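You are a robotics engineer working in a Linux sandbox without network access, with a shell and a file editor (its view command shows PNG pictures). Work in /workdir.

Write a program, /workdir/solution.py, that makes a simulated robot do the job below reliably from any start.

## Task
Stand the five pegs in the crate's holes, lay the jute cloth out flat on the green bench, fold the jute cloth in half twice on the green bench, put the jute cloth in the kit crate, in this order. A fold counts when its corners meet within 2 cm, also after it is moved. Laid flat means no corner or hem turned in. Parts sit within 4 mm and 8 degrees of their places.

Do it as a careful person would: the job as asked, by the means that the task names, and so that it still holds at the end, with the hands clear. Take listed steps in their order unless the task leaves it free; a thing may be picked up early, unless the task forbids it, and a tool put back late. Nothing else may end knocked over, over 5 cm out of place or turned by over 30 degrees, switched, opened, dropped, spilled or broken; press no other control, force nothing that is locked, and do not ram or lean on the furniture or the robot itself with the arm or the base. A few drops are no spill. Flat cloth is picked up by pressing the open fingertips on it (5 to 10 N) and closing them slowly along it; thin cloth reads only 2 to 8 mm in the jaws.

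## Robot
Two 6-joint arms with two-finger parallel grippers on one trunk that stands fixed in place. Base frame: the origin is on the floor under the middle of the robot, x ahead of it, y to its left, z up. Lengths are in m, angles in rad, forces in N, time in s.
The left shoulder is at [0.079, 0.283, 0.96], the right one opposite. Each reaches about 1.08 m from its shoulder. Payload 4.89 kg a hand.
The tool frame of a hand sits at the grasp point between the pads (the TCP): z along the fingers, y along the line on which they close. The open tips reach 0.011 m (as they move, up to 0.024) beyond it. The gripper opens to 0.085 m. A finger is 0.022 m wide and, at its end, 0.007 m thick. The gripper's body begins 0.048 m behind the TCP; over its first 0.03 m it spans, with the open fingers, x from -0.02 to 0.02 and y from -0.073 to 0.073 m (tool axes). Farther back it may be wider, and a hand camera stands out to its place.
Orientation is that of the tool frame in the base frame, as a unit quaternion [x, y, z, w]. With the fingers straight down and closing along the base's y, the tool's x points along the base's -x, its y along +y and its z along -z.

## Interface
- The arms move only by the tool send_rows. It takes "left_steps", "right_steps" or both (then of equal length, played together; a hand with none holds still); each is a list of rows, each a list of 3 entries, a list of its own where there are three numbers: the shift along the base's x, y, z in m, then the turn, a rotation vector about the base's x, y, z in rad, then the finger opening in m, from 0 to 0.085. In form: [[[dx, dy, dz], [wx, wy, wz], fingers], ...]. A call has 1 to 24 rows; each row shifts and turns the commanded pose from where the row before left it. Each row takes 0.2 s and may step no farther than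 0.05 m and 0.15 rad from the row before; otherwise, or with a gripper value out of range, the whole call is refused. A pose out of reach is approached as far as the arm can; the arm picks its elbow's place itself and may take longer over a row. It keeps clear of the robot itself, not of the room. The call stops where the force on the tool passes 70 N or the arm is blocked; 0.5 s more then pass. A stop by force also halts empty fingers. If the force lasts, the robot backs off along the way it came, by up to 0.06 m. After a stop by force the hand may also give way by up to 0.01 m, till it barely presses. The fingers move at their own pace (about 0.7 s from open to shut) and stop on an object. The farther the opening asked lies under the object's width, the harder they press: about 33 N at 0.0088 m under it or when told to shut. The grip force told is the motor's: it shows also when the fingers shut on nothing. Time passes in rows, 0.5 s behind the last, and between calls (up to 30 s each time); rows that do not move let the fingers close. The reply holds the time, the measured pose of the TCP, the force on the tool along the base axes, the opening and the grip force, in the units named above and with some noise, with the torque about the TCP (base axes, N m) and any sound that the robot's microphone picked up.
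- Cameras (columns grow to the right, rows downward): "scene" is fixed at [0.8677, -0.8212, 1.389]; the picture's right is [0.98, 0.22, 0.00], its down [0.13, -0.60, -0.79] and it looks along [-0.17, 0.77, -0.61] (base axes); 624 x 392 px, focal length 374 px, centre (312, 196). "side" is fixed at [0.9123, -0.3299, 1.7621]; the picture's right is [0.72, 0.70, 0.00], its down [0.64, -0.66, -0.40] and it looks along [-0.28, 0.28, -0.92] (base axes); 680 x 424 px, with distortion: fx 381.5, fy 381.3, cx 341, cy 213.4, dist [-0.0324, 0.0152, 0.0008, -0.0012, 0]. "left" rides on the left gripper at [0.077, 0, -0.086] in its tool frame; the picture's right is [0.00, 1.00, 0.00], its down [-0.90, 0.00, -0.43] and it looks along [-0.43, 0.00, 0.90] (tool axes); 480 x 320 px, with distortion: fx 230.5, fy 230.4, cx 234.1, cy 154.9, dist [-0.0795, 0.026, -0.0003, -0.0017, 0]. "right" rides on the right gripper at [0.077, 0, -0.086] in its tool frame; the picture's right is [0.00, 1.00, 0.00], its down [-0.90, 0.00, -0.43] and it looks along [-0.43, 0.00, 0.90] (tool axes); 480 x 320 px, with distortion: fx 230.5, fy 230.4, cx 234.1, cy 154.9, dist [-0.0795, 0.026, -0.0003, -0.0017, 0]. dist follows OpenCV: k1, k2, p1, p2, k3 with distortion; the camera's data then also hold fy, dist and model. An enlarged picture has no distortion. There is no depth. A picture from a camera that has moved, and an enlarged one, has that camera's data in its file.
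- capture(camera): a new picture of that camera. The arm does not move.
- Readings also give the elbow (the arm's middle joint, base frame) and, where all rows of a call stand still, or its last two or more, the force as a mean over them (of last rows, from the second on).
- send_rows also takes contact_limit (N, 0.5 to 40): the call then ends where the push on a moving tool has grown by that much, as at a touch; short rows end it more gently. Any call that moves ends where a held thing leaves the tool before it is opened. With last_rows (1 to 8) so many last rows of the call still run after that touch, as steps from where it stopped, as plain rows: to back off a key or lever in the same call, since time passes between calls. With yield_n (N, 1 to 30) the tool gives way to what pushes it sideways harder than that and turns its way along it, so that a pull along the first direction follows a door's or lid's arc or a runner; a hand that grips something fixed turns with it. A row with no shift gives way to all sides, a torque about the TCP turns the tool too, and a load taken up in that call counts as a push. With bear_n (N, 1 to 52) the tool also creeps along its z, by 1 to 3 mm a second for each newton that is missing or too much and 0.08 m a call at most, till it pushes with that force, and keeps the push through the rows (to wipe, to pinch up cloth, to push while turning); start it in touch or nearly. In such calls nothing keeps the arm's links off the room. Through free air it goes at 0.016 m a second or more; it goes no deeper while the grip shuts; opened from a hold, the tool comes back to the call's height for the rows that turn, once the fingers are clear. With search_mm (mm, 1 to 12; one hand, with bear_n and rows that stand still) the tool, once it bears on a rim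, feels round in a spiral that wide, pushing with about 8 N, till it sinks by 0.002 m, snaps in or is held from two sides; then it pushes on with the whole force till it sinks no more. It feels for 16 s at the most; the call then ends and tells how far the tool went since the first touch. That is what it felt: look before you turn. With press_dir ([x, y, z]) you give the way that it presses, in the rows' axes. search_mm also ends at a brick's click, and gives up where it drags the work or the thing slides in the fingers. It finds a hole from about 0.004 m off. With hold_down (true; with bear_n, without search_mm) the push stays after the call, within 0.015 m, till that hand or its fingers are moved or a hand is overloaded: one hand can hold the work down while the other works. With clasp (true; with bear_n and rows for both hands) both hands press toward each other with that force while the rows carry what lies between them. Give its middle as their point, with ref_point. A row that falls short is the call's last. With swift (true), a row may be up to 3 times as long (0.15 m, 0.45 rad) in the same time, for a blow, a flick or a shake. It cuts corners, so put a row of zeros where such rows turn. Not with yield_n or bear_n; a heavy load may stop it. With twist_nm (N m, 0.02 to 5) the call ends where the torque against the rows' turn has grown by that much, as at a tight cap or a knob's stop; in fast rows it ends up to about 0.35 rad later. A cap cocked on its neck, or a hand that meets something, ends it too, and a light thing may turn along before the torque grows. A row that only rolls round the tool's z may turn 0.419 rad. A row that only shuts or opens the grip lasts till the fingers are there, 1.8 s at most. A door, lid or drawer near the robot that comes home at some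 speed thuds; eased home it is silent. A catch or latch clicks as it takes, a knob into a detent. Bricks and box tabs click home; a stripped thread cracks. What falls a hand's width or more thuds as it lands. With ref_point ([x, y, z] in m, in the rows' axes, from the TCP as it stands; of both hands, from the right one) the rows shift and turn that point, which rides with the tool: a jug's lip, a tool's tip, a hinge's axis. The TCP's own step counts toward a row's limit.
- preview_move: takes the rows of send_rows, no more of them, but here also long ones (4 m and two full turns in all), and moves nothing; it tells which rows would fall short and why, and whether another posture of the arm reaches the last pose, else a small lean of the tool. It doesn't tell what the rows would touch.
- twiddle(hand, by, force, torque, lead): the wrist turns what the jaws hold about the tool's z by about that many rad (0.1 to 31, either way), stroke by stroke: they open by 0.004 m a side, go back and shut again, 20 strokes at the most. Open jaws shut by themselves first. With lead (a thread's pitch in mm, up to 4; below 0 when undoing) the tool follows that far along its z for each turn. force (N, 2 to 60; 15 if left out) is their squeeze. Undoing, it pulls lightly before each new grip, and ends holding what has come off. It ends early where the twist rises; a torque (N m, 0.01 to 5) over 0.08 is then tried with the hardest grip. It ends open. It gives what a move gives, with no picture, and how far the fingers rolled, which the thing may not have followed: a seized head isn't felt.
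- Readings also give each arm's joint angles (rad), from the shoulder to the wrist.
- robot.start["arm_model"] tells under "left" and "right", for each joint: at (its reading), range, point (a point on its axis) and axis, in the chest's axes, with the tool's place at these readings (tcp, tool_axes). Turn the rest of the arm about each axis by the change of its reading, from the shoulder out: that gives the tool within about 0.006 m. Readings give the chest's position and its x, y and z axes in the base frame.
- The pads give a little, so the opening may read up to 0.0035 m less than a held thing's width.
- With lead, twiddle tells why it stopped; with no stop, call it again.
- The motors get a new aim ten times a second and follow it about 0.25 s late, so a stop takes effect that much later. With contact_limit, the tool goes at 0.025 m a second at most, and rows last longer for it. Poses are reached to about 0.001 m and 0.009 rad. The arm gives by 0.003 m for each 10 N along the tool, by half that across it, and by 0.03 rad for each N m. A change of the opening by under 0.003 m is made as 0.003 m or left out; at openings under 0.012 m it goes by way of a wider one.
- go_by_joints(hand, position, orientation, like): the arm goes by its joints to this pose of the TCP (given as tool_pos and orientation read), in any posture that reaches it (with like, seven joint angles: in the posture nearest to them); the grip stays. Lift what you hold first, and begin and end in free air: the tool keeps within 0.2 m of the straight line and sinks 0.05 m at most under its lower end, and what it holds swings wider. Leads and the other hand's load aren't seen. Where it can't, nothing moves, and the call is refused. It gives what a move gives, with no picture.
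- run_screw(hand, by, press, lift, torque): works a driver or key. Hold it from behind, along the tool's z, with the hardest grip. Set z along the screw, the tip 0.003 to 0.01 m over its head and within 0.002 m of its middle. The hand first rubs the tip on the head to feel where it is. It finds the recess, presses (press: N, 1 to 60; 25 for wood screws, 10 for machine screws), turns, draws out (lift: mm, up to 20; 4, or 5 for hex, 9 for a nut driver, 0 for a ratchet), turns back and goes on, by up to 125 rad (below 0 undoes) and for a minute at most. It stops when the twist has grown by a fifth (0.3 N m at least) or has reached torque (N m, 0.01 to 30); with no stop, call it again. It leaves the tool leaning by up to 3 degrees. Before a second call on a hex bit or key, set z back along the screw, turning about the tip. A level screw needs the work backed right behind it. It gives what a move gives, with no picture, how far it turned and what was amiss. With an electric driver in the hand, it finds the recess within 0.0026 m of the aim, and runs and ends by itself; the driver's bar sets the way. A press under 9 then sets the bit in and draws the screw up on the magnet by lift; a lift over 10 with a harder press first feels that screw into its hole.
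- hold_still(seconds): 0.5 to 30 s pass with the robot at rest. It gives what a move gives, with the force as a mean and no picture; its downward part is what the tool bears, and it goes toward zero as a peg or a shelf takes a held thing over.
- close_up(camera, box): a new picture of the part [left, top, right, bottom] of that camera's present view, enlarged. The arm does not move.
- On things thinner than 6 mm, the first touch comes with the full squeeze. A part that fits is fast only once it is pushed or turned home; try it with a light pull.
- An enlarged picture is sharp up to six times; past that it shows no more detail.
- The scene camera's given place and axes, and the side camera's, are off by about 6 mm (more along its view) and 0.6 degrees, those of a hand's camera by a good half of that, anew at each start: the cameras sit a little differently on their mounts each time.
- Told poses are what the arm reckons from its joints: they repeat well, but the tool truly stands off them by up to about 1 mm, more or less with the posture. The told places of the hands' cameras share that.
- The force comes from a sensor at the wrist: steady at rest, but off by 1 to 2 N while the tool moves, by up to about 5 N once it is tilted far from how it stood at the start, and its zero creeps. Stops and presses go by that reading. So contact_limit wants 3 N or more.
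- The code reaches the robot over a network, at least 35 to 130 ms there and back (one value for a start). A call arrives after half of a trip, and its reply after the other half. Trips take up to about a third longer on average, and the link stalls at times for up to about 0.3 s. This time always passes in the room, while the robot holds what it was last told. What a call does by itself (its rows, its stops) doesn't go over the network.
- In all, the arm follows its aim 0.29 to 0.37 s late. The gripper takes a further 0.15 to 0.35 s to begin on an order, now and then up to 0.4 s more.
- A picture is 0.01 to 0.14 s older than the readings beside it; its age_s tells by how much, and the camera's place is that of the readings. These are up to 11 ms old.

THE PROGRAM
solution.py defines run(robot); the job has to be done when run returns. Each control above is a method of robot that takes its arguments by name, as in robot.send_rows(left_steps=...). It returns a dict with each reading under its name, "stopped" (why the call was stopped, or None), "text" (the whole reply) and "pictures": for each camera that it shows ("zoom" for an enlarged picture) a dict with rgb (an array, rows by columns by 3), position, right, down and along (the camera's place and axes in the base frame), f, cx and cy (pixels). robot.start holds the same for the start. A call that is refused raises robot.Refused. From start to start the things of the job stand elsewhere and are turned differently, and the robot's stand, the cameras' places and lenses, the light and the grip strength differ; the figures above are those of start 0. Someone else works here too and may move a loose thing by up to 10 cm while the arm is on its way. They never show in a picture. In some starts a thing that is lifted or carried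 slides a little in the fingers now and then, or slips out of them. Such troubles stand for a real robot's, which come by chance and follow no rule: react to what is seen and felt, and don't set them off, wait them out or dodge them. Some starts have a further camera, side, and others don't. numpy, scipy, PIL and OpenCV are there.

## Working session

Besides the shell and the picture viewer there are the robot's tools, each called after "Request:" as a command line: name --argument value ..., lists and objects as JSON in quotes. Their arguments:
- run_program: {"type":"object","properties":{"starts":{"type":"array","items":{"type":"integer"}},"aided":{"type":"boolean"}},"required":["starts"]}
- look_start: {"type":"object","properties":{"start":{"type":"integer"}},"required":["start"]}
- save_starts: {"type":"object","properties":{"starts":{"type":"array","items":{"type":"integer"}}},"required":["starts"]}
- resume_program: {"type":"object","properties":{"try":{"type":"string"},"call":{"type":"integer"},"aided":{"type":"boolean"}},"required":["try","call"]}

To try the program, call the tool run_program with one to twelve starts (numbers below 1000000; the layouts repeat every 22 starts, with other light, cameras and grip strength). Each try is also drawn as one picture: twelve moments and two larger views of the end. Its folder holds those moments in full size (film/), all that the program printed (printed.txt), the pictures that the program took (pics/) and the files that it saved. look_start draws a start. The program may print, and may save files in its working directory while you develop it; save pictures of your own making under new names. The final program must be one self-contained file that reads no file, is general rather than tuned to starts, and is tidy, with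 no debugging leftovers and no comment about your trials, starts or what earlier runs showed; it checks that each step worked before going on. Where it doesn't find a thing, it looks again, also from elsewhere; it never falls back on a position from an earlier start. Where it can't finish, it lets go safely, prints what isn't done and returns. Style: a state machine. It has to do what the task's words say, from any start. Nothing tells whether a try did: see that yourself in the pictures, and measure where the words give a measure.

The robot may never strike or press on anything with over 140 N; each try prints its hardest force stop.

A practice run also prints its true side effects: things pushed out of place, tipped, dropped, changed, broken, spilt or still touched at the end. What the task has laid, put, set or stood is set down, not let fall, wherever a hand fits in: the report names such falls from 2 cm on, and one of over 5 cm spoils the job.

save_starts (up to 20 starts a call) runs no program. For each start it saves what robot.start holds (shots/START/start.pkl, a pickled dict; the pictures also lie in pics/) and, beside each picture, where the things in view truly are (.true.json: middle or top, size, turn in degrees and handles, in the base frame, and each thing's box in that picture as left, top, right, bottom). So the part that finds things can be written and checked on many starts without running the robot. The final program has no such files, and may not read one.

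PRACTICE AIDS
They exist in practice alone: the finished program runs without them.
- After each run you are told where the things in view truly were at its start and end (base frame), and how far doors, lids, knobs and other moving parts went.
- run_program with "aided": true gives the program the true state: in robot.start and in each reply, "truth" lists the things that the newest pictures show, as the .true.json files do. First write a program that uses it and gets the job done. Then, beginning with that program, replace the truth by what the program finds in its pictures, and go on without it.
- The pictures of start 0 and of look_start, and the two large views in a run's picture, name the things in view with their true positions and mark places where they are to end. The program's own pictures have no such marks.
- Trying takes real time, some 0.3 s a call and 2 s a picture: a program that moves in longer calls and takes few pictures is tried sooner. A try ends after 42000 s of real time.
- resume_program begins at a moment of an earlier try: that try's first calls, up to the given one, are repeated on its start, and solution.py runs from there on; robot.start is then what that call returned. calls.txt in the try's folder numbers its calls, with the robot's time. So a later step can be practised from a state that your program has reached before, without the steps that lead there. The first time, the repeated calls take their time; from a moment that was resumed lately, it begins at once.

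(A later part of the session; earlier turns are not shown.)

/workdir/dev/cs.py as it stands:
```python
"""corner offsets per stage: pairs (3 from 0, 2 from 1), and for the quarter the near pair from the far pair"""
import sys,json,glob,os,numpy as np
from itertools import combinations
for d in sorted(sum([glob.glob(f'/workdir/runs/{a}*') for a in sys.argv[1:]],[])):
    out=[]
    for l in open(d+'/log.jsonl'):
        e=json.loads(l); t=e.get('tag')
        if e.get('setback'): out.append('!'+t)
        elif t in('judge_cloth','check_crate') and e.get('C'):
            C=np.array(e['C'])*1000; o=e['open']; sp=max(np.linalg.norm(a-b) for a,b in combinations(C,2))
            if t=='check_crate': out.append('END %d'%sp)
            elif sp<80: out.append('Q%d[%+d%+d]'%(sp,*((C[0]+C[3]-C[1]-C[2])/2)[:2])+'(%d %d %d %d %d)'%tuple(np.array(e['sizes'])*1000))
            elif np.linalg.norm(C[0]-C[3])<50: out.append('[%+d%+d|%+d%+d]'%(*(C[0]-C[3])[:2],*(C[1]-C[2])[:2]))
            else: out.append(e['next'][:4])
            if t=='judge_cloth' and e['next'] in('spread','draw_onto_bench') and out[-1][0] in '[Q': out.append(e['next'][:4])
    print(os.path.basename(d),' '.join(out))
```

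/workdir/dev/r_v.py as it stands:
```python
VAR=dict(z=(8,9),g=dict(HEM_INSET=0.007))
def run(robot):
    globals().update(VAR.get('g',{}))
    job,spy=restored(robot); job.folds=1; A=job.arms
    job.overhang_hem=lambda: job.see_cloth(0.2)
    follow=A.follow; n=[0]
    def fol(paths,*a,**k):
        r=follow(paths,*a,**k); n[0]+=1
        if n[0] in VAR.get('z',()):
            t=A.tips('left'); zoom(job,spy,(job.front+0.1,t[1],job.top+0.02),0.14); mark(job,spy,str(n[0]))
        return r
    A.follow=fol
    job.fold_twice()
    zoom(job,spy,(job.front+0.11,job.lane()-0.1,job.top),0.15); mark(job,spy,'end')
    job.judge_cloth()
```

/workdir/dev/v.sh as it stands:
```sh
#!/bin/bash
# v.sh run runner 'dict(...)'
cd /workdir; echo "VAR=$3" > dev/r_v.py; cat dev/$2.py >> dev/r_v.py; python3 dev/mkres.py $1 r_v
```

Request:
resume_program --try "067_start95" --call 203 --aided true

```text
start 95: the program ran to its end; ended at 363 s after 21 calls; force stops 0; side effects: none; picture: runs/070_start95/film.png
truly, at the start (base frame, m): ground peg middle [0.733, 0.233, 0.798], turned -69.0 degrees; ground peg middle [0.75, 0.291, 0.798], turned -69.0 degrees; ground peg middle [0.801, 0.259, 0.798], turned -69.0 degrees; ground peg middle [0.818, 0.316, 0.798], turned -69.0 degrees; ground peg middle [0.868, 0.284, 0.798], turned -69.0 degrees; jute cloth middle [0.833, -0.041, 0.744], its own corners [[0.707, 0.133, 0.741], [0.672, -0.209, 0.742], [0.713, -0.113, 0.742], [0.837, 0.03, 0.744]], 55% lying open; green bench top [0.86, -0.01, 0.74], turned -90.0 degrees; kit crate top [0.839, -0.37, 0.745], turned -90.0 degrees; peg block middle [0.793, 0.284, 0.757], turned -69.0 degrees; kit crate middle [0.82, -0.37, 0.76], turned -90.0 degrees
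truly, at the end (base frame, m): ground peg middle [0.675, -0.466, 0.798], turned 128.0 degrees; ground peg middle [0.677, -0.369, 0.798], turned 121.0 degrees; ground peg middle [0.675, -0.418, 0.798], turned 125.0 degrees; ground peg middle [0.677, -0.274, 0.798], turned 105.0 degrees; ground peg middle [0.677, -0.322, 0.798], turned 121.0 degrees; jute cloth middle [0.671, -0.12, 0.745], its own corners [[0.557, -0.182, 0.742], [0.561, -0.183, 0.721], [0.559, -0.183, 0.725], [0.559, -0.178, 0.737]], 26% lying open; green bench top [0.86, -0.01, 0.74], turned -90.0 degrees; kit crate top [0.838, -0.37, 0.745], turned -90.0 degrees; peg block middle [0.793, 0.284, 0.757], turned -69.0 degrees; kit crate middle [0.818, -0.37, 0.76], turned -90.0 degrees
```

```bash
cd /workdir && dev/v.sh 067_start95 r_f4 'dict(z=(8,9),g=dict(HEM_INSET=0.007))'
```

```text
(no output)
```

Request:
resume_program --try "067_start95" --call 203 --aided true

```text
start 95: the program ran to its end; ended at 363 s after 21 calls; force stops 0; side effects: none; picture: runs/071_start95/film.png
truly, at the start (base frame, m): ground peg middle [0.733, 0.233, 0.798], turned -69.0 degrees; ground peg middle [0.75, 0.291, 0.798], turned -69.0 degrees; ground peg middle [0.801, 0.259, 0.798], turned -69.0 degrees; ground peg middle [0.818, 0.316, 0.798], turned -69.0 degrees; ground peg middle [0.868, 0.284, 0.798], turned -69.0 degrees; jute cloth middle [0.833, -0.041, 0.744], its own corners [[0.707, 0.133, 0.741], [0.672, -0.209, 0.742], [0.713, -0.113, 0.742], [0.837, 0.03, 0.744]], 55% lying open; green bench top [0.86, -0.01, 0.74], turned -90.0 degrees; kit crate top [0.839, -0.37, 0.745], turned -90.0 degrees; peg block middle [0.793, 0.284, 0.757], turned -69.0 degrees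; kit crate middle [0.82, -0.37, 0.76], turned -90.0 degrees
truly, at the end (base frame, m): ground peg middle [0.675, -0.466, 0.798], turned 128.0 degrees; ground peg middle [0.677, -0.369, 0.798], turned 121.0 degrees; ground peg middle [0.675, -0.418, 0.798], turned 125.0 degrees; ground peg middle [0.677, -0.274, 0.798], turned 105.0 degrees; ground peg middle [0.677, -0.322, 0.798], turned 121.0 degrees; jute cloth middle [0.668, -0.112, 0.745], its own corners [[0.565, -0.189, 0.747], [0.561, -0.186, 0.73], [0.56, -0.187, 0.733], [0.565, -0.181, 0.748]], 26% lying open; green bench top [0.86, -0.01, 0.74], turned -90.0 degrees; kit crate top [0.838, -0.37, 0.745], turned -90.0 degrees; peg block middle [0.793, 0.284, 0.757], turned -69.0 degrees; kit crate middle [0.818, -0.37, 0.76], turned -90.0 degrees
```

```bash
cd /workdir && for r in 070_start95 071_start95; do python3 dev/lg.py $r take_overhang mark | cut -c1-110; done; python3 dev/cs.py 070 071
```

```text
 337.0 n  6 take_overhang gaps [60.4  2.8]
            C [[563, 167, 752], [565, -187, 732], [564, -187, 735], [565, 164, 752]] open 0.51
 345.4 n 12 mark gaps [2.8 2.4] 8 tips [717.6 116.3 763.6 587.6 124.1 799.9] f [0.6 0.8 0.5 0.4 2.7 0.4]
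            C [[567, 140, 814], [566, -188, 731], [565, -188, 734], [568, 137, 813]] open 0.47
 350.6 n 14 mark gaps [2.8 2.4] 9 tips [ 721.3 -162.3  760.9  595.7 -160.8  755.3] f [-0.1  0.4 -0.7  0.9  2.3
            C [[574, -183, 763], [560, -184, 728], [558, -184, 733], [574, -174, 762]] open 0.26
 359.1 n 19 mark gaps [40.  14.4] end tips [ 710.5  154.   882.7  545.3 -160.9  875.5] f [-0.1  0.1 -1.2  0.3 
            C [[557, -182, 742], [561, -183, 721], [559, -183, 725], [559, -178, 737]] open 0.26
 337.1 n  6 take_overhang gaps [60.4  2.8]
            C [[562, 166, 752], [565, -187, 732], [564, -187, 735], [564, 164, 752]] open 0.51
 345.5 n 12 mark gaps [2.4 2.4] 8 tips [717.6 116.3 764.  586.4 138.  799.1] f [0.3 0.9 0.7 0.3 2.8 0.7]
            C [[565, 141, 805], [566, -188, 731], [565, -188, 734], [566, 138, 804]] open 0.47
 350.8 n 14 mark gaps [2.4 2.4] 9 tips [ 720.9 -162.3  760.7  595.1 -173.4  755.2] f [-0.1  0.4 -0.5  1.1  3.3
            C [[574, -180, 763], [565, -188, 731], [564, -188, 734], [574, -171, 762]] open 0.24
 359.4 n 19 mark gaps [40.4 15.6] end tips [ 711.   153.4  882.1  544.5 -173.3  875.3] f [-0.6  0.4 -1.3 -0.3 
            C [[565, -189, 747], [561, -186, 730], [560, -187, 733], [565, -181, 748]] open 0.26
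070_start95 Q21[-2+3](223 214 172 176 8) draw
071_start95 Q19[+4+1](226 211 168 176 7) draw
```

```bash
cd /workdir && cat build.sh && wc -l src/*.py && diff -r src src_bak_067; ls dev; ls runs | tail -5
```

```text
#!/bin/bash
cd /workdir
if [ -z "$1" ]; then cat src/[a-z]_*.py > solution.py; else cat src/[a-z]_*.py dev/wrap.py dev/$1.py > solution.py; fi
python3 -c "import ast;ast.parse(open('solution.py').read())" && wc -l solution.py
   78 src/a_head.py
   75 src/b_view.py
  215 src/c_see.py
  171 src/d_arms.py
  300 src/e_pegs.py
  259 src/f_cloth.py
   95 src/g_run.py
 1193 total
diff -r src/a_head.py src_bak_067/a_head.py
47c47
< SPRING_BACK = (0.012, 0.006, 0)  # how far inside their place the near corners are let go, as they spring outward
---
> SPRING_BACK = (0.012, 0.007, 0)  # how far inside their place the near corners are let go, as they spring outward
49,50c49,50
< FOLD_ARC = ((0.25, 0.1, 0.33, 1.5), (0.5, 0.135, 0.52, 1.57), (0.72, 0.1, 0.72, 1.55), (0.86, 0.05, 0.92, 1.4),
<             (0.94, 0.022, 1, 1.3), (1, 0.016, 1, 1.25))
---
> FOLD_ARC = ((0.25, 0.102, 0.33, 1.5), (0.5, 0.148, 0.52, 1.57), (0.75, 0.12, 0.7, 1.55), (0.93, 0.06, 0.9, 1.4),
>             (1, 0.016, 1, 1.2))
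an5.py
base.py
cl1.py
cl2.py
cl3.py
cl4.py
core.py
cs.py
e1.py
e10.py
e2.py
e3.py
e4.py
e5.py
e6.py
e7.py
e8.py
e9.py
ed.py
fp.py
fp_gen.py
h.py
kin.py
last.sh
last3.sh
lay.py
lg.py
mkres.py
mont.py
of.py
p0.py
p1.py
p2.py
pc.py
pp.py
q.py
r_all.py
r_edge.py
r_f2.py
r_f3.py
r_f4.py
r_l.py
r_l2.py
r_n.py
r_sl.py
r_slip.py
r_st.py
r_t.py
r_t2.py
r_tent.py
r_tent2.py
r_v.py
r_z.py
reach.py
sheet.py
show2.py
showlog.py
summ.py
summ2.py
v.sh
view.py
wrap.py
z2.py
zm.sh
zn.sh
zz.sh
067_start99
068_start95
069_start110
070_start95
071_start95
```

```bash
cd /workdir && cat src/a_head.py src/b_view.py src/c_see.py
```

```text
"""Stands five pegs in the crate's holes, spreads the jute cloth, folds it twice and lays it in the crate.

The left hand draws each peg by its head and passes it to the right hand, which sets it.  Whenever the
cloth has to be lifted it is first slid a little over the bench's front edge, so that the jaws can take
it by its faces without curling a corner.  Every place comes from the pictures of the two hand cameras;
the bench is taken to stand square to the robot.
"""
import re
from collections import Counter, namedtuple
from contextlib import suppress
from itertools import combinations

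import cv2
import numpy as np
from scipy import ndimage, optimize
from scipy.spatial.transform import Rotation

STEPS = ("stand the pegs in the crate", "lay the cloth flat", "fold it once", "fold it twice", "put it in the crate")
HANDS = ("left", "right")
SIDE = {"left": 1, "right": -1}
X, Y, Z = np.eye(3)

# Sizes of the robot and of the things, in metres.
FULL_GAP = 0.085
ARM_LENGTH, WRIST_OFFSET, WRIST_LINK, HAND_LENGTH = 0.805, 0.133, 0.1, 0.242
PEG_COUNT = 5
PEG_SPAN = 0.101  # from the middle of the head to the tip
HEAD_WIDTH, SHAFT_WIDTH = 0.024, 0.009
HOLE_PITCH, HOLE_DEPTH, RAIL_HEIGHT = 0.048, 0.035, 0.040
HEAD_HEIGHT = RAIL_HEIGHT - HOLE_DEPTH + PEG_SPAN  # over the bench, in the block as in the crate
CRATE_LENGTH, CRATE_WIDTH, RAIL_WIDTH, CRATE_WALL = 0.33, 0.24, 0.044, 0.006
CLOTH_LENGTH, CLOTH_WIDTH = 0.436, 0.355
CLOTH_SHAPES = ((CLOTH_LENGTH, CLOTH_WIDTH), (CLOTH_LENGTH / 2, CLOTH_WIDTH), (CLOTH_LENGTH / 2, CLOTH_WIDTH / 2))
BLOCK_RIM = 0.022  # from a peg to the block's side

# How things are held: lengths in metres, angles in radians.
HEAD_PITCH = 0.3  # between the left hand and a peg that it draws
SHAFT_PITCH = 0.9  # between the right hand and a peg that it sets
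SHAFT_GRIP = 0.045  # from the head to the right hand's grip
EDGE_PITCH = 1.15  # of a hand that takes cloth at the bench's edge
OVERHANG = 0.024
HEM_INSET = 0.012  # from the cloth's side to the middle of a finger
PRESS_ROWS = 12  # still rows in which the fingertips settle on the cloth
CLOSING = (0.06, 0.048, 0.036, 0.024, 0.013, 0, 0)  # the openings by which one finger closes on the other
SIDE_PITCH = 0.5  # of the hand that takes the once folded cloth by its side
SIDE_GRIP, SIDE_DEPTH = 0.062, 0.034  # from the crease to that grip, and from the side to its fingertips
SPRING_BACK = (0.012, 0.006, 0)  # how far inside their place the near corners are let go, as they spring outward
# The second fold: the part of the way gone, and the near hand's height, part of its half roll, and pitch.
FOLD_ARC = ((0.25, 0.1, 0.33, 1.5), (0.5, 0.135, 0.52, 1.57), (0.72, 0.1, 0.72, 1.55), (0.86, 0.05, 0.92, 1.4),
            (0.94, 0.022, 1, 1.3), (1, 0.016, 1, 1.25))

MOST_SETBACKS, MOST_VISITS = 8, 16  # in the whole job, and to one state


class Setback(Exception):
    """A step did not work out; the job looks again and goes on from what it finds."""


def unit(v):
    return np.asarray(v, float) / np.linalg.norm(v)


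def at(point, z):
    return np.array([point[0], point[1], z], float)


def heading(v):
    return float(np.arctan2(v[1], v[0]))


def distance(a, b):
    return np.linalg.norm(np.subtract(a, b), axis=-1)


def nearest(points, goal, within):
    """The point nearest to goal, or None if none is that near."""
    return min((p for p in points if distance(p, goal) < within), key=lambda p: distance(p, goal), default=None)


# ---------------------------------------------------------------- cameras

class View:
    """A picture with its camera.

    mount is the camera's shift and turn from its told place, in its own axes.  Colours are given
    relative to green, the bench's colour in this camera, which takes out the light and the colour cast.
    """

    def __init__(self, picture, mount=np.zeros(6), green=1.0):
        told = np.array([picture["right"], picture["down"], picture["along"]], float)
        self.rgb = (np.asarray(picture["rgb"]) / green).astype(np.float32)
        self.pos = np.asarray(picture["position"], float) + mount[:3] @ told
        self.axes = Rotation.from_rotvec(mount[3:]).as_matrix().T @ told
        self.focus = np.array([picture["f"], picture.get("fy", picture["f"])], float)
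        self.centre = np.array([picture["cx"], picture["cy"]], float) - 0.5
        self.dist = picture.get("dist", np.zeros(5))

    def pixels(self, points):
        local = (points - self.pos) @ self.axes.T
        x, y = np.moveaxis(local[..., :2] / np.maximum(local[..., 2:], 1e-3), -1, 0)
        k1, k2, p1, p2, k3 = self.dist
        r2 = np.minimum(x * x + y * y, 3.0)
        radial = 1 + r2 * (k1 + r2 * (k2 + r2 * k3))
        bent = np.stack([x * radial + 2 * p1 * x * y + p2 * (r2 + 2 * x * x),
                         y * radial + 2 * p2 * x * y + p1 * (r2 + 2 * y * y)], -1)
        return np.clip(bent, -9, 9) * self.focus + self.centre

    def colours(self, points):
        """The colours at a two-dimensional array of points; black where they are out of the picture."""
        return cv2.remap(self.rgb, self.pixels(points).astype(np.float32), None, cv2.INTER_LINEAR)

    def ray(self, point):
        return self.pos, unit(point - self.pos)

    def hide_fingers(self, pos, rot):
        """Blacks out the corners of the picture in which the fully open fingers stand."""
        tips = pos + rot.apply([(0.012, side * (FULL_GAP / 2 - 0.006), 0.012) for side in (-1, 1)])
        (left, row), (right, _) = self.pixels(tips).astype(int)
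        self.rgb[row:, :left] = self.rgb[row:, right:] = 0


def mount_error(picture, pos, rot):
    """How a hand's camera sits off its told place, from the outline of the fully open pads."""
    stretches = (((-0.011, 0, -0.012), (-0.011, 0, 0.006), (-1, 0, 0)),
                 ((-0.006, 0, 0.0112), (0.006, 0, 0.0112), (0, 0, 1)),
                 ((0.0103, 0.001, 0.0093), (0.0103, 0.006, 0.0093), (0.4, 0, 0.3)))
    inner, outer = (pos + rot.apply([(point + Y * FULL_GAP / 2 + side * np.array(out)) * (1, finger, 1)
                                     for first, last, out in stretches for finger in (-1, 1)
                                     for point in np.linspace(first, last, 10)]) for side in (-0.001, 0.001))

    def contrast(view, shifts):
        moved = -shifts[:, None] @ view.axes
        step = np.abs(view.colours(inner + moved) - view.colours(outer + moved)).sum(-1)
        return np.sqrt(step).sum(-1)

    def mount(values):
        return np.r_[values[:3], 0, 0, 20 * values[3]]

    shifts = np.mgrid[-9:10, -9:10, -14:15].reshape(3, -1).T * 0.001
    rough = np.r_[shifts[np.argmax(contrast(View(picture), shifts))], 0]
    fit = optimize.minimize(lambda values: -contrast(View(picture, mount(values)), np.zeros((1, 3)))[0], rough,
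                            method="Nelder-Mead",
                            options={"initial_simplex": rough + 0.0005 * np.eye(5, 4), "xatol": 2e-5, "fatol": 0.1})
    return mount(fit.x)


def bench_green(pictures):
    pixels = np.concatenate([np.reshape(p["rgb"], (-1, 3)) for p in pictures]).astype(float)
    green = pixels[pixels[:, 1] > 1.12 * np.maximum(pixels[:, 0], pixels[:, 2]) + 3]
    if len(green) < len(pixels) / 50:
        raise Setback("the green bench is not in sight")
    return np.median(green, axis=0)


# ---------------------------------------------------------------- finding things

def tints(colours):
    """Red and blue relative to green, and the brightness; all three are 1 on the bench."""
    red, green, blue = np.moveaxis(colours + 0.05, -1, 0)
    return red / green, blue / green, green / 1.05


def is_bench(colours):
    red, blue, bright = tints(colours)
    return (red < 1.18) & (blue < 1.17) & (blue > 0.7) & (bright > 0.2)


def is_yellow(colours, gloss=0.0):
    red, blue, _ = tints(colours)
    return (red > 1.25) & (blue < 0.58 + gloss)


def is_brown(colours):
    red, blue, _ = tints(colours)
    return (red > 1.3) & (blue > 0.55) & (blue < 1.1)


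def disc(radius):
    return cv2.getStructuringElement(cv2.MORPH_ELLIPSE, (2 * radius + 1,) * 2)


def morph(mask, how, radius):
    return cv2.morphologyEx(mask.astype(np.uint8), how, disc(radius)) > 0


def regions(mask):
    """The connected parts of a mask as index arrays, largest first."""
    labels, _ = ndimage.label(mask)
    return sorted(ndimage.value_indices(labels, ignore_value=0).values(), key=lambda cells: -len(cells[0]))


def level_grid(middle, half_x, half_y):
    """The points of a level rectangle, a millimetre apart, with x along the first axis."""
    x, y = np.arange(-half_x, half_x, 0.001), np.arange(-half_y, half_y, 0.001)
    return middle + x[:, None, None] * X + y[None, :, None] * Y


def find_front(view, middle):
    """The x of the bench's front edge, near middle; None if it does not show."""
    points = level_grid(middle, 0.2, 0.25)
    colours = view.colours(points)
    parts = regions(morph(is_bench(colours), cv2.MORPH_OPEN, 3))
    if not parts:
        return None
    rows, columns = parts[0]
    first = ndimage.minimum(rows, columns, np.unique(columns))
    row = int(np.median(first))
    if row < 10 or np.mean(np.abs(first - row) < 4) < 0.4 or not colours[row - 10, len(colours[0]) // 2].any():
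        return None
    return points[row, 0, 0] - 0.0005


def find_holes(view, middle, half_x, half_y):
    """Middles of the round dark spots in pale wood, on the level of middle."""
    points = level_grid(middle, half_x, half_y)
    colours = view.colours(points)
    shade = np.log(colours[..., 0] + 0.1)
    ring = disc(10) - np.pad(disc(8), 2)
    rim = cv2.erode(ndimage.gaussian_filter(shade, 1), ring)
    deep = (rim - ndimage.gaussian_filter(shade, 2) > 0.15) & (rim > 0.15)
    holes = []
    for cells in regions(deep):
        hole = points[cells].mean(0)
        near = distance(points, hole) < 0.009
        weight = np.clip((np.percentile(shade[near], 70) - shade[near] - 0.08) / 0.15, 0, 1)
        if weight.sum() > 30 and np.average(is_yellow(colours[near]), weights=weight) < 0.5:
            holes.append(np.average(points[near], axis=0, weights=weight))
    return holes


def find_heads(view, middle, half_x, half_y):
    """Middles of the heads of standing pegs, on the level of middle."""
    points = level_grid(middle, half_x, half_y)
    room = ndimage.distance_transform_edt(ndimage.binary_fill_holes(is_yellow(view.colours(points), 0.14)))
    return [np.average(points[cells], axis=0, weights=room[cells] - 9) for cells in regions(room > 9.5)]


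def find_row(points, slack, within):
    """Five evenly spaced places from right to left with one of the points at each; None if there are none."""
    rows = []
    for first, last in combinations(sorted(points, key=lambda p: p[1]), 2):
        if abs(distance(first, last) / (HOLE_PITCH * (PEG_COUNT - 1)) - 1) < slack:
            found = [nearest(points, place, within) for place in np.linspace(first, last, PEG_COUNT)]
            if all(p is not None for p in found):
                steps = np.arange(PEG_COUNT)
                step, start = np.polyfit(steps, found, 1)
                row = start + steps[:, None] * step
                rows.append((distance(row, found).sum(), row))
    return min(rows, key=lambda r: r[0])[1] if rows else None


def find_tip(view, peg):
    """The ray to the tip of a held peg that is about where peg (head, tip) says; None if it does not show."""
    axis, sight = unit(peg[1] - peg[0]), unit(peg[1] - view.pos)
    side = unit(np.cross(axis, sight))
    ahead = np.cross(sight, side)
    along, across = np.arange(-0.016, 0.025, 0.00025), np.arange(-0.012, 0.012, 0.00025)
    points = peg[1] + along[:, None, None] * ahead + across[None, :, None] * side
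    parts = [cells for cells in regions(is_yellow(view.colours(points))) if cells[0].min() == 0]
    if not parts or not 20 < parts[0][0].max() < len(along) - 2:
        return None
    rows, columns = parts[0]
    end = along[rows.max()] - 0.002 * abs(axis @ sight)
    return view.ray(peg[1] + end * ahead + across[columns[rows > rows.max() - 16]].mean() * side)


def find_lying(view, middle, half_x, half_y):
    """Head and tip of each yellow thing that looks like a single peg lying on the level of middle."""
    points = level_grid(middle, half_x, half_y)
    pegs = []
    for cells in regions(morph(is_yellow(view.colours(points)), cv2.MORPH_CLOSE, 3)):
        spots = points[cells]
        if not 350 < len(spots) < 2500:
            continue
        axis = np.linalg.eigh(np.cov(spots.T))[1][:, -1]
        along, across = np.array([axis, np.cross(Z, axis)]) @ (spots - spots.mean(0)).T
        if np.ptp(across[along > along.max() - 0.015]) > np.ptp(across[along < along.min() + 0.015]):
            along = -along
        head = (along < along.min() + 0.03) & (np.abs(across) > 0.007)
        if 0.06 < np.ptp(along) < 0.15 and head.any():
            pegs.append(np.array([spots[head].mean(0), spots[along > along.max() - 0.002].mean(0)]))
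    return pegs


def fit_peg(guess, slack, head_rays=(), tip_rays=(), tip_level=None):
    """Head and tip of a peg from rays to them; slack tells how far each may be from the guess."""
    def misfit(values):
        peg = values.reshape(2, 3)
        terms = [((peg - guess) / np.reshape(slack, (2, 1))).ravel(), [(distance(*peg) - PEG_SPAN) / 0.001]]
        for end, rays in zip(peg, (head_rays, tip_rays)):
            terms += [np.cross(end - origin, way) / 0.0005 for origin, way in rays]
        if tip_level is not None:
            terms.append([(peg[1, 2] - tip_level) / 0.0002])
        return np.concatenate(terms)

    return optimize.least_squares(misfit, np.ravel(guess), x_scale=0.001).x.reshape(2, 3)


class Footprint:
    """A rectangle on the bench; left and right are the y of its outermost corners."""

    def __init__(self, middle, along, length, width):
        self.middle, self.along, self.across = middle, along, np.cross(Z, along)
        self.half = np.array([length, width]) / 2
        self.left, self.right = middle[1] + np.array([1, -1]) * (self.half @ np.abs([along[1], along[0]]))

    def covers(self, points, margin):
        offset = (points - self.middle) @ np.array([self.along, self.across]).T
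        return (np.abs(offset) < self.half + margin).all(-1)


class Crate(Footprint):
    """The crate, placed by the row of holes in its near rail (from right to left)."""

    def __init__(self, holes):
        self.holes, self.rail = holes, holes.mean(0)
        along = np.cross(unit(holes[-1] - holes[0]), Z)
        super().__init__(self.rail + along * (CRATE_LENGTH - RAIL_WIDTH) / 2, along, CRATE_LENGTH, CRATE_WIDTH)
        self.floor = at(self.middle + along * (RAIL_WIDTH - CRATE_WALL) / 2, self.rail[2] - HOLE_DEPTH)


def block_under(heads):
    middle, size, turn = cv2.minAreaRect(np.float32(heads)[:, :2].copy())
    return Footprint(at(middle, 0), Rotation.from_euler("z", turn, degrees=True).apply(X), *np.add(size, 2 * BLOCK_RIM))


def find_cloth(views, points, others):
    """Those of the points that the cloth covers; others are the footprints of the wooden things."""
    brown = np.any([is_brown(view.colours(points)) for view in views], axis=0)
    for other in others:
        brown &= ~other.covers(points, 0.008)
    parts = regions(morph(morph(brown, cv2.MORPH_OPEN, 3), cv2.MORPH_ERODE, 2))
    if not parts or len(parts[0][0]) < 1000:
        raise Setback("the cloth is not in sight")
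    return points[parts[0]]


def newly_covered(before, after, points):
    """The area of pale wood at those points that cloth has come to cover between two pictures."""
    gain = tints(after.colours(points))[0] - tints(before.colours(points))[0]
    return (ndimage.gaussian_filter(gain, 2) > 0.06).sum() * 1e-6


def corner(points, a, b):
    """The corner of a patch whose two edges there face the ways a and b."""
    near = points[distance(points, points[np.argmax(points @ (a + b))]) < 0.022]
    return a * (near @ a).max() + b * (near @ b).max() + Z * near[0, 2]


def near_hem(cloth):
    """The two ends of the cloth's longest straight edge that faces the robot."""
    hull = cv2.approxPolyDP(cv2.convexHull(cloth[:, :2].astype(np.float32)), 0.008, True)[:, 0]
    edges = np.roll(hull, -1, 0) - hull
    across = -unit(at(edges[np.argmin(edges[:, 1])], 0))
    return {hand: corner(cloth, np.cross(Z, across), SIDE[hand] * across) for hand in HANDS}


def far_corners(cloth):
    return {hand: corner(cloth, X, SIDE[hand] * Y) for hand in HANDS}


def measure_cloth(cloth):
    """The lengths of its two sides, the widths of its two ends, and how much of a corner is missing at most."""
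    near, far = near_hem(cloth), far_corners(cloth)
    return (np.array([distance(near[hand], far[hand]) for hand in HANDS]),
            np.array([distance(*ends.values()) for ends in (near, far)]),
            max(distance(cloth, end).min() for end in (*near.values(), *far.values())))
```

```bash
cd /workdir && cat src/d_arms.py src/e_pegs.py
```

```text
# ---------------------------------------------------------------- moving

Pose = namedtuple("Pose", "pos rot gap", defaults=(None, None, None))  # what is left out stays as it is


def upright(yaw):
    """Fingers straight down; at yaw 0 they close along y and the camera is on the robot's side."""
    return Rotation.from_euler("z", yaw) * Rotation.from_quat([0, 1, 0, 0])


def lean(rot, toward, angle):
    """rot with the fingers swung toward a level direction."""
    return Rotation.from_rotvec(np.cross(unit(toward), Z) * angle) * rot


def pitched(toward, angle):
    """Fingers swung toward a level direction, closing across it, with the camera beneath them."""
    return lean(upright(heading(toward)), toward, angle)


def edgewise(side, pitch=0.0):
    """Fingers swung forward, closing in the plane of that swing; side +1 has the camera on the right."""
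    return lean(upright(side * np.pi / 2), X, pitch)


def tip_reach(gap):
    """How far the fingertips stand beyond the TCP."""
    return np.interp(gap, (0.02, 0.04, 0.06, FULL_GAP), (0.024, 0.022, 0.0185, 0.011))


def by_tips(tips, rot, gap=None):
    return Pose(tips - rot.apply(Z) * tip_reach(gap or 0), rot, gap)


def rolled(tips, roll, pitch):
    """The pose of shut fingers that took cloth at the bench's edge and have since made that part of a half roll."""
    return by_tips(tips, edgewise(1, pitch) * Rotation.from_rotvec(Z * np.pi * roll))


def shifted(pose, shift):
    return pose._replace(pos=pose.pos + shift)


class Arms:
    """Both arms: their latest readings, their cameras, and moves along straight legs."""

    def __init__(self, robot):
        self.robot = robot
        self.reply = robot.start
        self.asked = dict.fromkeys(HANDS, FULL_GAP)
        self.loaded = set()
        self.cameras = {}
        chest = np.array(robot.start["chest position"])
        self.shoulder = {hand: chest + robot.start["arm_model"][hand]["point"][0] for hand in HANDS}

    def pos(self, hand):
        return np.array(self.reply[hand + "_tool_pos"])

    def rot(self, hand):
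        return Rotation.from_quat(self.reply[hand + "_orientation"])

    def gap(self, hand):
        return self.reply[hand + "_finger_gap"]

    def tips(self, hand):
        return self.pos(hand) + self.rot(hand).apply(Z) * tip_reach(self.gap(hand))

    def to_tool(self, hand, points):
        return self.rot(hand).inv().apply(points - self.pos(hand))

    def to_base(self, hand, points):
        return self.pos(hand) + self.rot(hand).apply(points)

    def holds(self, hand):
        return self.asked[hand] == 0 and self.gap(hand) > 0.0007

    def outward(self, hand, point):
        return unit(at(point - self.shoulder[hand], 0))

    def reaches(self, hand, pose):
        fingers = pose.rot.apply(Z)
        wrist = pose.pos - HAND_LENGTH * fingers - self.shoulder[hand]
        out = np.sqrt(max(wrist[0] ** 2 + wrist[1] ** 2 - WRIST_OFFSET ** 2, 0))
        plane = heading(wrist) + SIDE[hand] * np.arctan2(WRIST_OFFSET, out)
        pitch = np.arctan2(fingers @ (np.cos(plane), np.sin(plane), 0), -fingers[2])
        return np.hypot(out - WRIST_LINK * np.cos(pitch), wrist[2] - WRIST_LINK * np.sin(pitch)) < ARM_LENGTH

    def reaching(self, hand, tips, rot, gap=None, toward=X):
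        """The pose with the fingertips there, leaning as much further as the arm's length asks."""
        for angle in np.arange(0, 0.91, 0.05):
            pose = by_tips(np.asarray(tips), lean(rot, toward, angle), gap)
            if self.reaches(hand, pose):
                break
        return pose

    def capture(self, hand):
        return self.robot.capture(camera=hand)["pictures"][hand]

    def look(self, hand):
        view = View(self.capture(hand), *self.cameras[hand])
        if self.asked[hand] == FULL_GAP:
            view.hide_fingers(self.pos(hand), self.rot(hand))
        return view

    def rows(self, paths, steps):
        """The rows of each hand from where it stands, and the leg that each row belongs to."""
        now = {hand: Pose(self.pos(hand), self.rot(hand), self.asked[hand]) for hand in paths}
        rows, legs = {hand: [] for hand in paths}, []
        for leg, step in enumerate(steps):
            changes = {}
            for hand, path in paths.items():
                goal = Pose(*(old if new is None else new for new, old in zip(path[leg], now[hand])))
                changes[hand] = goal.pos - now[hand].pos, (goal.rot * now[hand].rot.inv()).as_rotvec()
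                now[hand] = goal
            count = max(int(max(np.linalg.norm(shift) / step, np.linalg.norm(turn) / 0.14)) + 1
                        for shift, turn in changes.values())
            for hand, (shift, turn) in changes.items():
                rows[hand] += [[(shift / count).tolist(), (turn / count).tolist(), float(now[hand].gap)]] * count
            legs += [leg] * count
        return rows, legs

    def follow(self, paths, step=0.045, **options):
        """Takes the hands through their poses in time with each other; step is the way per row, or one for each leg.

        Returns whether a contact_limit ended the move.
        """
        steps = np.broadcast_to(step, len(next(iter(paths.values()))))
        rows, legs = self.rows(paths, steps)
        for first in range(0, len(legs), 24):
            sent = {hand: rows[hand][first:first + 24] for hand in paths}
            self.reply = self.robot.send_rows(**{hand + "_steps": sent[hand] for hand in paths}, **options)
            stopped, text = self.reply["stopped"], self.reply["text"]
            cut = re.search(r"stopped in row (\d+)", text)
            row = min(first + int(cut[1]) if cut else first + 24, len(legs)) - 1
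            self.asked.update({hand: rows[hand][row][2] for hand in paths})
            self.loaded -= {hand for hand in paths if self.asked[hand] > 0}
            for hand in self.loaded:
                if not self.holds(hand):
                    raise Setback(f"the {hand} hand lost its hold")
            if "out of reach" in text:
                raise Setback("a place is out of reach")
            if stopped and "left the tool" in stopped and not options and len(legs) > row + 1:
                return self.follow({hand: self.rest_of(path, legs[row]) for hand, path in paths.items()},
                                   steps[legs[row]:])
            if stopped and "contact_limit" in options:
                return True
            if stopped:
                raise Setback(stopped)
        return False

    @staticmethod
    def rest_of(path, leg):
        """The path from that leg on, its first pose filled in from the earlier ones."""
        filled = (next((value for value in reversed(values) if value is not None), None)
                  for values in zip(*path[:leg + 1]))
        return [Pose(*filled), *path[leg + 1:]]

    def move(self, step=0.045, **goals):
        """Takes the hands straight to their poses and lets them settle."""
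        self.follow({hand: [goal, Pose()] for hand, goal in goals.items()}, step)

    def feel(self, hand, goal, step, force):
        """Moves gently; returns whether the hand, or what it holds, met something on the way."""
        return self.follow({hand: [goal]}, step, contact_limit=force)

    def confirm_grip(self, hand, least, most):
        if not least < self.gap(hand) < most:
            raise Setback(f"the {hand} hand did not get hold")
        self.loaded.add(hand)


# ---------------------------------------------------------------- the job

class Job:
    """A state machine: each state is a method that does one step and returns the next state."""

    def __init__(self, robot):
        self.arms = Arms(robot)
        self.top = self.front = self.crate = None  # the bench's height, its front edge's x, the crate
        self.free = []  # numbers of the empty holes
        self.block_spot = None  # where standing pegs were last seen
        self.drawn = []  # where the heads of the drawn pegs stood
        self.target = None  # the peg to take next: its head, or head and tip of a fallen one
        self.peg = None  # head and tip of the held peg in the tool frame
        self.cloth = None  # the points that the cloth covered at the last look
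        self.folds = -1  # how often the cloth has been folded since it lay flat
        self.way_back = {}  # for each hand, the poses of a second fold that is under way
        self.empty_crate = None  # a view of the crate just before the cloth goes in
        self.fumbles = 0  # failed tries with the present peg
        self.done = 0  # how many of the STEPS are done

    # ---- getting to know the place

    def survey(self):
        self.calibrate()
        self.find_crate()
        guess = self.crate.rail[0] - 0.08
        for _ in range(4):
            camera = np.array([guess + 0.03, self.crate.left, self.top])
            self.arms.move(right=Pose(camera + (0.04, 0, 0.2), lean(upright(0), X, -0.35)))
            edge = find_front(self.arms.look("right"), camera)
            if edge is not None and 0 < camera[0] - edge < 0.07:
                self.front = edge
                return self.choose_peg
            guess = guess - 0.1 if edge is None else edge
        raise Setback("the bench's front edge is not in sight")

    def calibrate(self):
        """Learns how each hand's camera sits and how the bench looks in it, from three pictures."""
        arms, shots = self.arms, {hand: [] for hand in HANDS}
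        height = max(arms.pos(hand)[2] for hand in HANDS)
        for x, y in ((0.66, 0.36), (0.74, 0.3), (0.68, 0.26)):
            arms.move(**{hand: Pose(np.array([x, SIDE[hand] * y, height]), upright(0), FULL_GAP) for hand in HANDS})
            for hand in HANDS:
                shots[hand].append((arms.capture(hand), arms.pos(hand), arms.rot(hand)))
        for hand in HANDS:
            arms.cameras[hand] = (np.median([mount_error(*shot) for shot in shots[hand]], axis=0),
                                  bench_green([shot[0] for shot in shots[hand]]))

    def find_crate(self):
        """Finds the empty holes; the height of their rail, and so of the bench, follows from their spacing."""
        arms = self.arms
        height = arms.pos("right")[2]
        for x, y in ((0.68, -0.26), (0.68, -0.48), (0.8, -0.36), (0.58, -0.36), (0.72, -0.1)):
            arms.move(right=arms.reaching("right", (x, y, height), upright(0), FULL_GAP))
            holes = self.measure_row(0.35)
            if holes is not None:
                arms.move(right=self.over_rail(holes.mean(0)))
                holes = self.measure_row(arms.look("right").pos[2] - holes[0, 2])
            if holes is not None:
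                self.crate, self.top = Crate(holes), holes[0, 2] - RAIL_HEIGHT
                return
        raise Setback("the crate is not in sight")

    def measure_row(self, depth):
        view = self.arms.look("right")
        row = find_row(find_holes(view, view.pos + (0.1, 0, -depth), 0.2, 0.35), 0.35, 0.003)
        if row is None:
            return None
        return view.pos + (row - view.pos) * HOLE_PITCH / distance(row[0], row[1])

    def over_rail(self, rail):
        return self.arms.reaching("right", rail + (0.04, 0, 0.19), upright(0),
                                  None if self.arms.holds("right") else FULL_GAP)

    def read_crate(self):
        """Looks where the crate stands now and which of its holes are empty; returns the view."""
        rail = self.crate.rail
        for shift in (0 * X, 0.06 * Z - 0.04 * X, 0.06 * Z + 0.08 * Y, 0.06 * Z - 0.08 * Y):
            self.arms.move(right=self.over_rail(rail + shift))
            view = self.arms.look("right")
            holes = find_holes(view, rail, 0.2, 0.3)
            heads = [at(head, rail[2]) for head in find_heads(view, at(rail, self.top + HEAD_HEIGHT), 0.2, 0.3)]
            row = find_row(holes + heads, 0.07, 0.009)
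            if row is not None:
                break
        else:
            raise Setback("the crate is not in sight")
        seen = [nearest(holes, place, 0.009) for place in row]
        self.free = [k for k, place in enumerate(row) if nearest(heads, place, 0.009) is None]
        if distance(row, self.crate.holes).max() > 0.009:
            self.crate = Crate(row)
        if self.free:
            self.crate = Crate(self.crate.holes + np.mean([seen[k] - self.crate.holes[k] for k in self.free], axis=0))
        return view

    # ---- pegs

    def meeting_point(self):
        """Where a peg's head is while it changes hands."""
        return np.array([self.front + 0.15, self.crate.left + 0.25, self.top + 0.16])

    def choose_peg(self):
        self.read_crate()
        if not self.free:
            self.done = 1
            return self.judge_cloth
        meeting = self.meeting_point()
        spots = [meeting + (dx, dy, 0) for dx, dy in ((0, 0.28), (0.15, 0.28), (0, 0.45), (0.1, 0.12))]
        for spot in ([] if self.block_spot is None else [self.block_spot]) + spots:
            heads = self.see_standing(spot)
            if heads:
                self.block_spot = np.mean(heads, axis=0)
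                self.target = min(heads, key=lambda head: distance(head, meeting))
                return self.draw_peg
        return self.find_fallen

    def see_standing(self, spot):
        """The heads of the pegs that stand near spot: unlike lying ones, they show at one place from two sides."""
        arms, sights = self.arms, []
        for shift in (0.035 * Y, -0.035 * Y):
            arms.move(left=arms.reaching("left", at(spot + shift, self.top + 0.3), upright(0), FULL_GAP))
            sights.append(find_heads(arms.look("left"), at(spot, self.top + HEAD_HEIGHT), 0.25, 0.25))
        return [head for head in sights[1]
                if nearest(sights[0], head, 0.007) is not None and not self.crate.covers(head, 0.02)]

    def draw_peg(self):
        arms, head = self.arms, self.target
        for _ in range(3):
            outward = arms.outward("left", head)
            rot = arms.reaching("left", head + 0.06 * Z, pitched(outward, HEAD_PITCH), toward=outward).rot
            arms.move(left=Pose(head - 0.07 * rot.apply(Z), rot, 0.045))
            seen = nearest(find_heads(arms.look("left"), head, 0.15, 0.15), head, 0.15)
            if seen is None:
                raise Setback("the peg is no longer there")
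            moved, head = distance(seen, head), seen
            if moved < 0.008:
                break
            arms.move(left=Pose(arms.pos("left") + 0.02 * Z))
        self.take_peg("left", np.array([head, head - PEG_SPAN * Z]), Pose(head - 0.009 * rot.apply(Z), rot), HEAD_WIDTH)
        self.drawn.append(head)
        arms.move(0.02, left=Pose(arms.pos("left") + 0.055 * Z))
        return self.pass_peg

    def take_peg(self, hand, peg, grip, width):
        arms = self.arms
        if arms.feel(hand, grip, 0.01, 8):
            if distance(arms.pos(hand), grip.pos) > 0.006:
                raise Setback("something is in the way of the fingers")
            arms.follow({hand: [Pose(arms.pos(hand) + 0.002 * Z)]})
        arms.follow({hand: [Pose(gap=0)]})
        arms.confirm_grip(hand, width - 0.004, width + 0.003)
        self.peg = arms.to_tool(hand, peg) * (1, 0, 1)

    def peg_pitch(self):
        """The angle between the held peg and the fingers."""
        axis = self.peg[1] - self.peg[0]
        return np.arctan2(axis[0], axis[2])

    def pass_peg(self):
        arms, head = self.arms, self.meeting_point()
        rot = pitched(-Y, min(self.peg_pitch(), (self.peg_pitch() + SHAFT_PITCH) / 2))
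        offer = Pose(head - rot.apply(self.peg[0]), rot)
        peg = offer.pos + rot.apply(self.peg)
        ready = shifted(self.shaft_grip(peg), 0.02 * Z - 0.09 * Y)
        arms.follow({"left": [offer, Pose(), Pose()], "right": [shifted(ready, 0.08 * Z), ready, Pose()]})
        peg = arms.to_base("left", self.peg)
        rays = [ray for ray in (find_tip(arms.look(hand), peg) for hand in HANDS) if ray is not None]
        peg = fit_peg(peg, (0.002, 0.008), tip_rays=rays)
        if arms.feel("right", self.shaft_grip(peg), 0.02, 8):
            raise Setback("the right hand met the peg")
        arms.follow({"right": [Pose(gap=0)]})
        arms.confirm_grip("right", 0.006, 0.012)
        self.peg = arms.to_tool("right", peg) * (1, 0, 1)
        arms.follow({"left": [Pose(gap=0.045)]})
        arms.move(left=Pose(arms.pos("left") - 0.06 * rot.apply(Z) + 0.02 * Z))
        return self.set_peg

    @staticmethod
    def shaft_grip(peg):
        axis = unit(peg[1] - peg[0])
        rot = pitched(Y, SHAFT_PITCH + np.arctan2(axis[1], -axis[2]))
        return Pose(peg[0] + SHAFT_GRIP * axis - 0.012 * rot.apply(Z), rot, 0.035)

    def peg_over(self, point):
        """The right hand's pose that has its peg upright with the tip at point."""
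        rot = pitched(self.crate.along, self.peg_pitch())
        return Pose(point - rot.apply(self.peg[1]), rot)

    def see_peg(self, view, tip_level=None):
        peg = self.arms.to_base("right", self.peg)
        ray = find_tip(view, peg)
        if ray is None:
            raise Setback("the peg's tip is not where it should be")
        self.peg = self.arms.to_tool("right", fit_peg(peg, (0.003, 0.005), tip_rays=[ray], tip_level=tip_level))

    def set_peg(self):
        """Rests the tip on the rail beside the hole, where one picture shows exactly how far off it is, then sets it."""
        arms, crate = self.arms, self.crate
        hole = crate.holes[self.free[0]]
        between_pegs = self.free != list(range(self.free[0], PEG_COUNT))
        entry = hole - 0.06 * crate.along if between_pegs else hole + 0.09 * crate.across
        arms.move(right=self.peg_over(entry + 0.025 * Z))
        for within in (0.012, 0.005):
            view = arms.look("right")
            self.see_peg(view)
            hole = nearest(find_holes(view, hole, 0.04, 0.04), hole, within)
            if hole is None:
                raise Setback("the hole is no longer there")
            beside = hole + 0.013 * crate.along * (-1 if between_pegs else 0) + 0.013 * crate.across * (not between_pegs)
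            arms.move(0.025, right=self.peg_over(beside + 0.012 * Z))
        if not arms.feel("right", self.peg_over(beside - 0.008 * Z), 0.002, 4):
            raise Setback("the peg did not meet the rail")
        for _ in range(3):
            self.see_peg(arms.look("right"), hole[2])
            arms.follow({"right": [Pose(arms.pos("right") + 0.004 * Z), self.peg_over(hole + 0.004 * Z), Pose()]}, 0.01)
            arms.feel("right", self.peg_over(hole - (HOLE_DEPTH + 0.003) * Z), 0.004, 5)
            if arms.to_base("right", self.peg[1])[2] < hole[2] - HOLE_DEPTH + 0.006:
                break
        else:
            raise Setback("the peg does not go into the hole")
        arms.follow({"right": [Pose(gap=0.03)]})
        back = arms.pos("right") - 0.05 * crate.along + 0.02 * Z
        arms.follow({"right": [Pose(back), Pose(back + 0.1 * Z)]}, (0.02, 0.045))
        self.fumbles = 0
        return self.choose_peg

    # ---- fallen pegs

    def standing_heads(self):
        return [at(hole, self.top + HEAD_HEIGHT) for k, hole in enumerate(self.crate.holes) if k not in self.free]

    def lying_pegs(self, view, middle, half):
        """What looks like a lying peg in that picture and is none of those that stand in the crate."""
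        return [peg for peg in find_lying(view, middle, half, half)
                if all(distance(view.ray(peg[0])[1], view.ray(head)[1]) > 0.06 for head in self.standing_heads())]

    def find_fallen(self):
        arms = self.arms
        for dx, height in ((0.13, 0.25), (0.3, 0.25), (0.02, 0.18)):
            for hand, dy in (("left", 0.45), ("right", -0.1), ("left", 0.2), ("right", 0.08), ("left", 0.7),
                             ("right", -0.3)):
                spot = np.array([self.front + dx, self.crate.left + dy, self.top + HEAD_WIDTH / 2])
                arms.move(**self.resting() | {hand: arms.reaching(hand, spot + height * Z, upright(0), FULL_GAP)})
                pegs = self.lying_pegs(arms.look(hand), spot, 0.3)
                if pegs:
                    self.target = pegs[0]
                    return self.pick_fallen
        raise Setback("no peg is in sight")

    def measure_fallen(self, hand):
        """Head and tip of the fallen peg, from several sides."""
        arms, peg, sights = self.arms, self.target, []
        middle = peg.mean(0)
        for dx, dy in ((0.04, 0.05), (0.04, -0.05), (-0.03, 0), (0.1, 0)):
            arms.move(**self.resting() | {hand: arms.reaching(hand, middle + (dx, dy, 0.15), upright(0), FULL_GAP)})
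            view = arms.look(hand)
            seen = [found for found in self.lying_pegs(view, middle, 0.15) if distance(found, peg).max() < 0.05]
            sights += [[view.ray(end) for end in found] for found in seen[:1]]
            if len(sights) == 2:
                return fit_peg(peg, (0.02, 0.02), *zip(*sights))
        raise Setback("the fallen peg does not show clearly")

    def pick_fallen(self):
        """Takes the peg by its head where the left hand can; else moves it by its shaft to where it can."""
        arms = self.arms
        hand = "left" if self.target[:, 1].mean() > self.crate.left + 0.15 else "right"
        peg = self.measure_fallen(hand)
        axis = unit(peg[1] - peg[0])
        yaw = heading(-axis)
        tries, self.fumbles = self.fumbles, self.fumbles + 1
        by_head = hand == "left" and abs(yaw) < 2.3 and tries == 0
        if by_head:
            spot, width = peg[0], HEAD_WIDTH
        else:
            spot, width = peg[0] + axis * (0.04, 0.04, 0.07, 0.022)[tries % 4], SHAFT_WIDTH
            if np.cos(yaw) * (-1) ** (tries // 2) < -0.6:
                yaw = heading(axis)
        yaw = np.clip(yaw, -2.6, 2.6)
        grip = arms.reaching(hand, spot - 0.008 * Z, upright(yaw), width + 0.018, arms.outward(hand, spot))
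        arms.follow({hand: [shifted(grip, 0.15 * Z), shifted(grip, 0.11 * Z), Pose()]})
        self.take_peg(hand, peg, grip, width)
        self.fumbles = 0
        arms.move(0.025, **{hand: Pose(at(arms.pos(hand), self.top + 0.17))})
        if by_head:
            return self.pass_peg
        self.lay_peg(hand)
        return self.choose_peg

    def lay_peg(self, hand):
        """Lays the held peg down under the meeting point, its tip to the left."""
        arms, side = self.arms, np.sign(self.peg_pitch())
        rot = pitched(-side * Y, side * max(abs(self.peg_pitch()) - np.pi / 2, -0.8))
        held = rot.apply(self.peg)
        low = Pose(at(self.meeting_point(), self.top) - at(held[0], held[:, 2].min()), rot)
        arms.follow({hand: [Pose(rot=upright(0)), shifted(low, 0.15 * Z), shifted(low, 0.05 * Z)]})
        arms.feel(hand, low, 0.005, 4)
        arms.follow({hand: [Pose(gap=0.04)]})
        arms.follow({hand: [Pose(arms.pos(hand) + 0.15 * Z)]})
```

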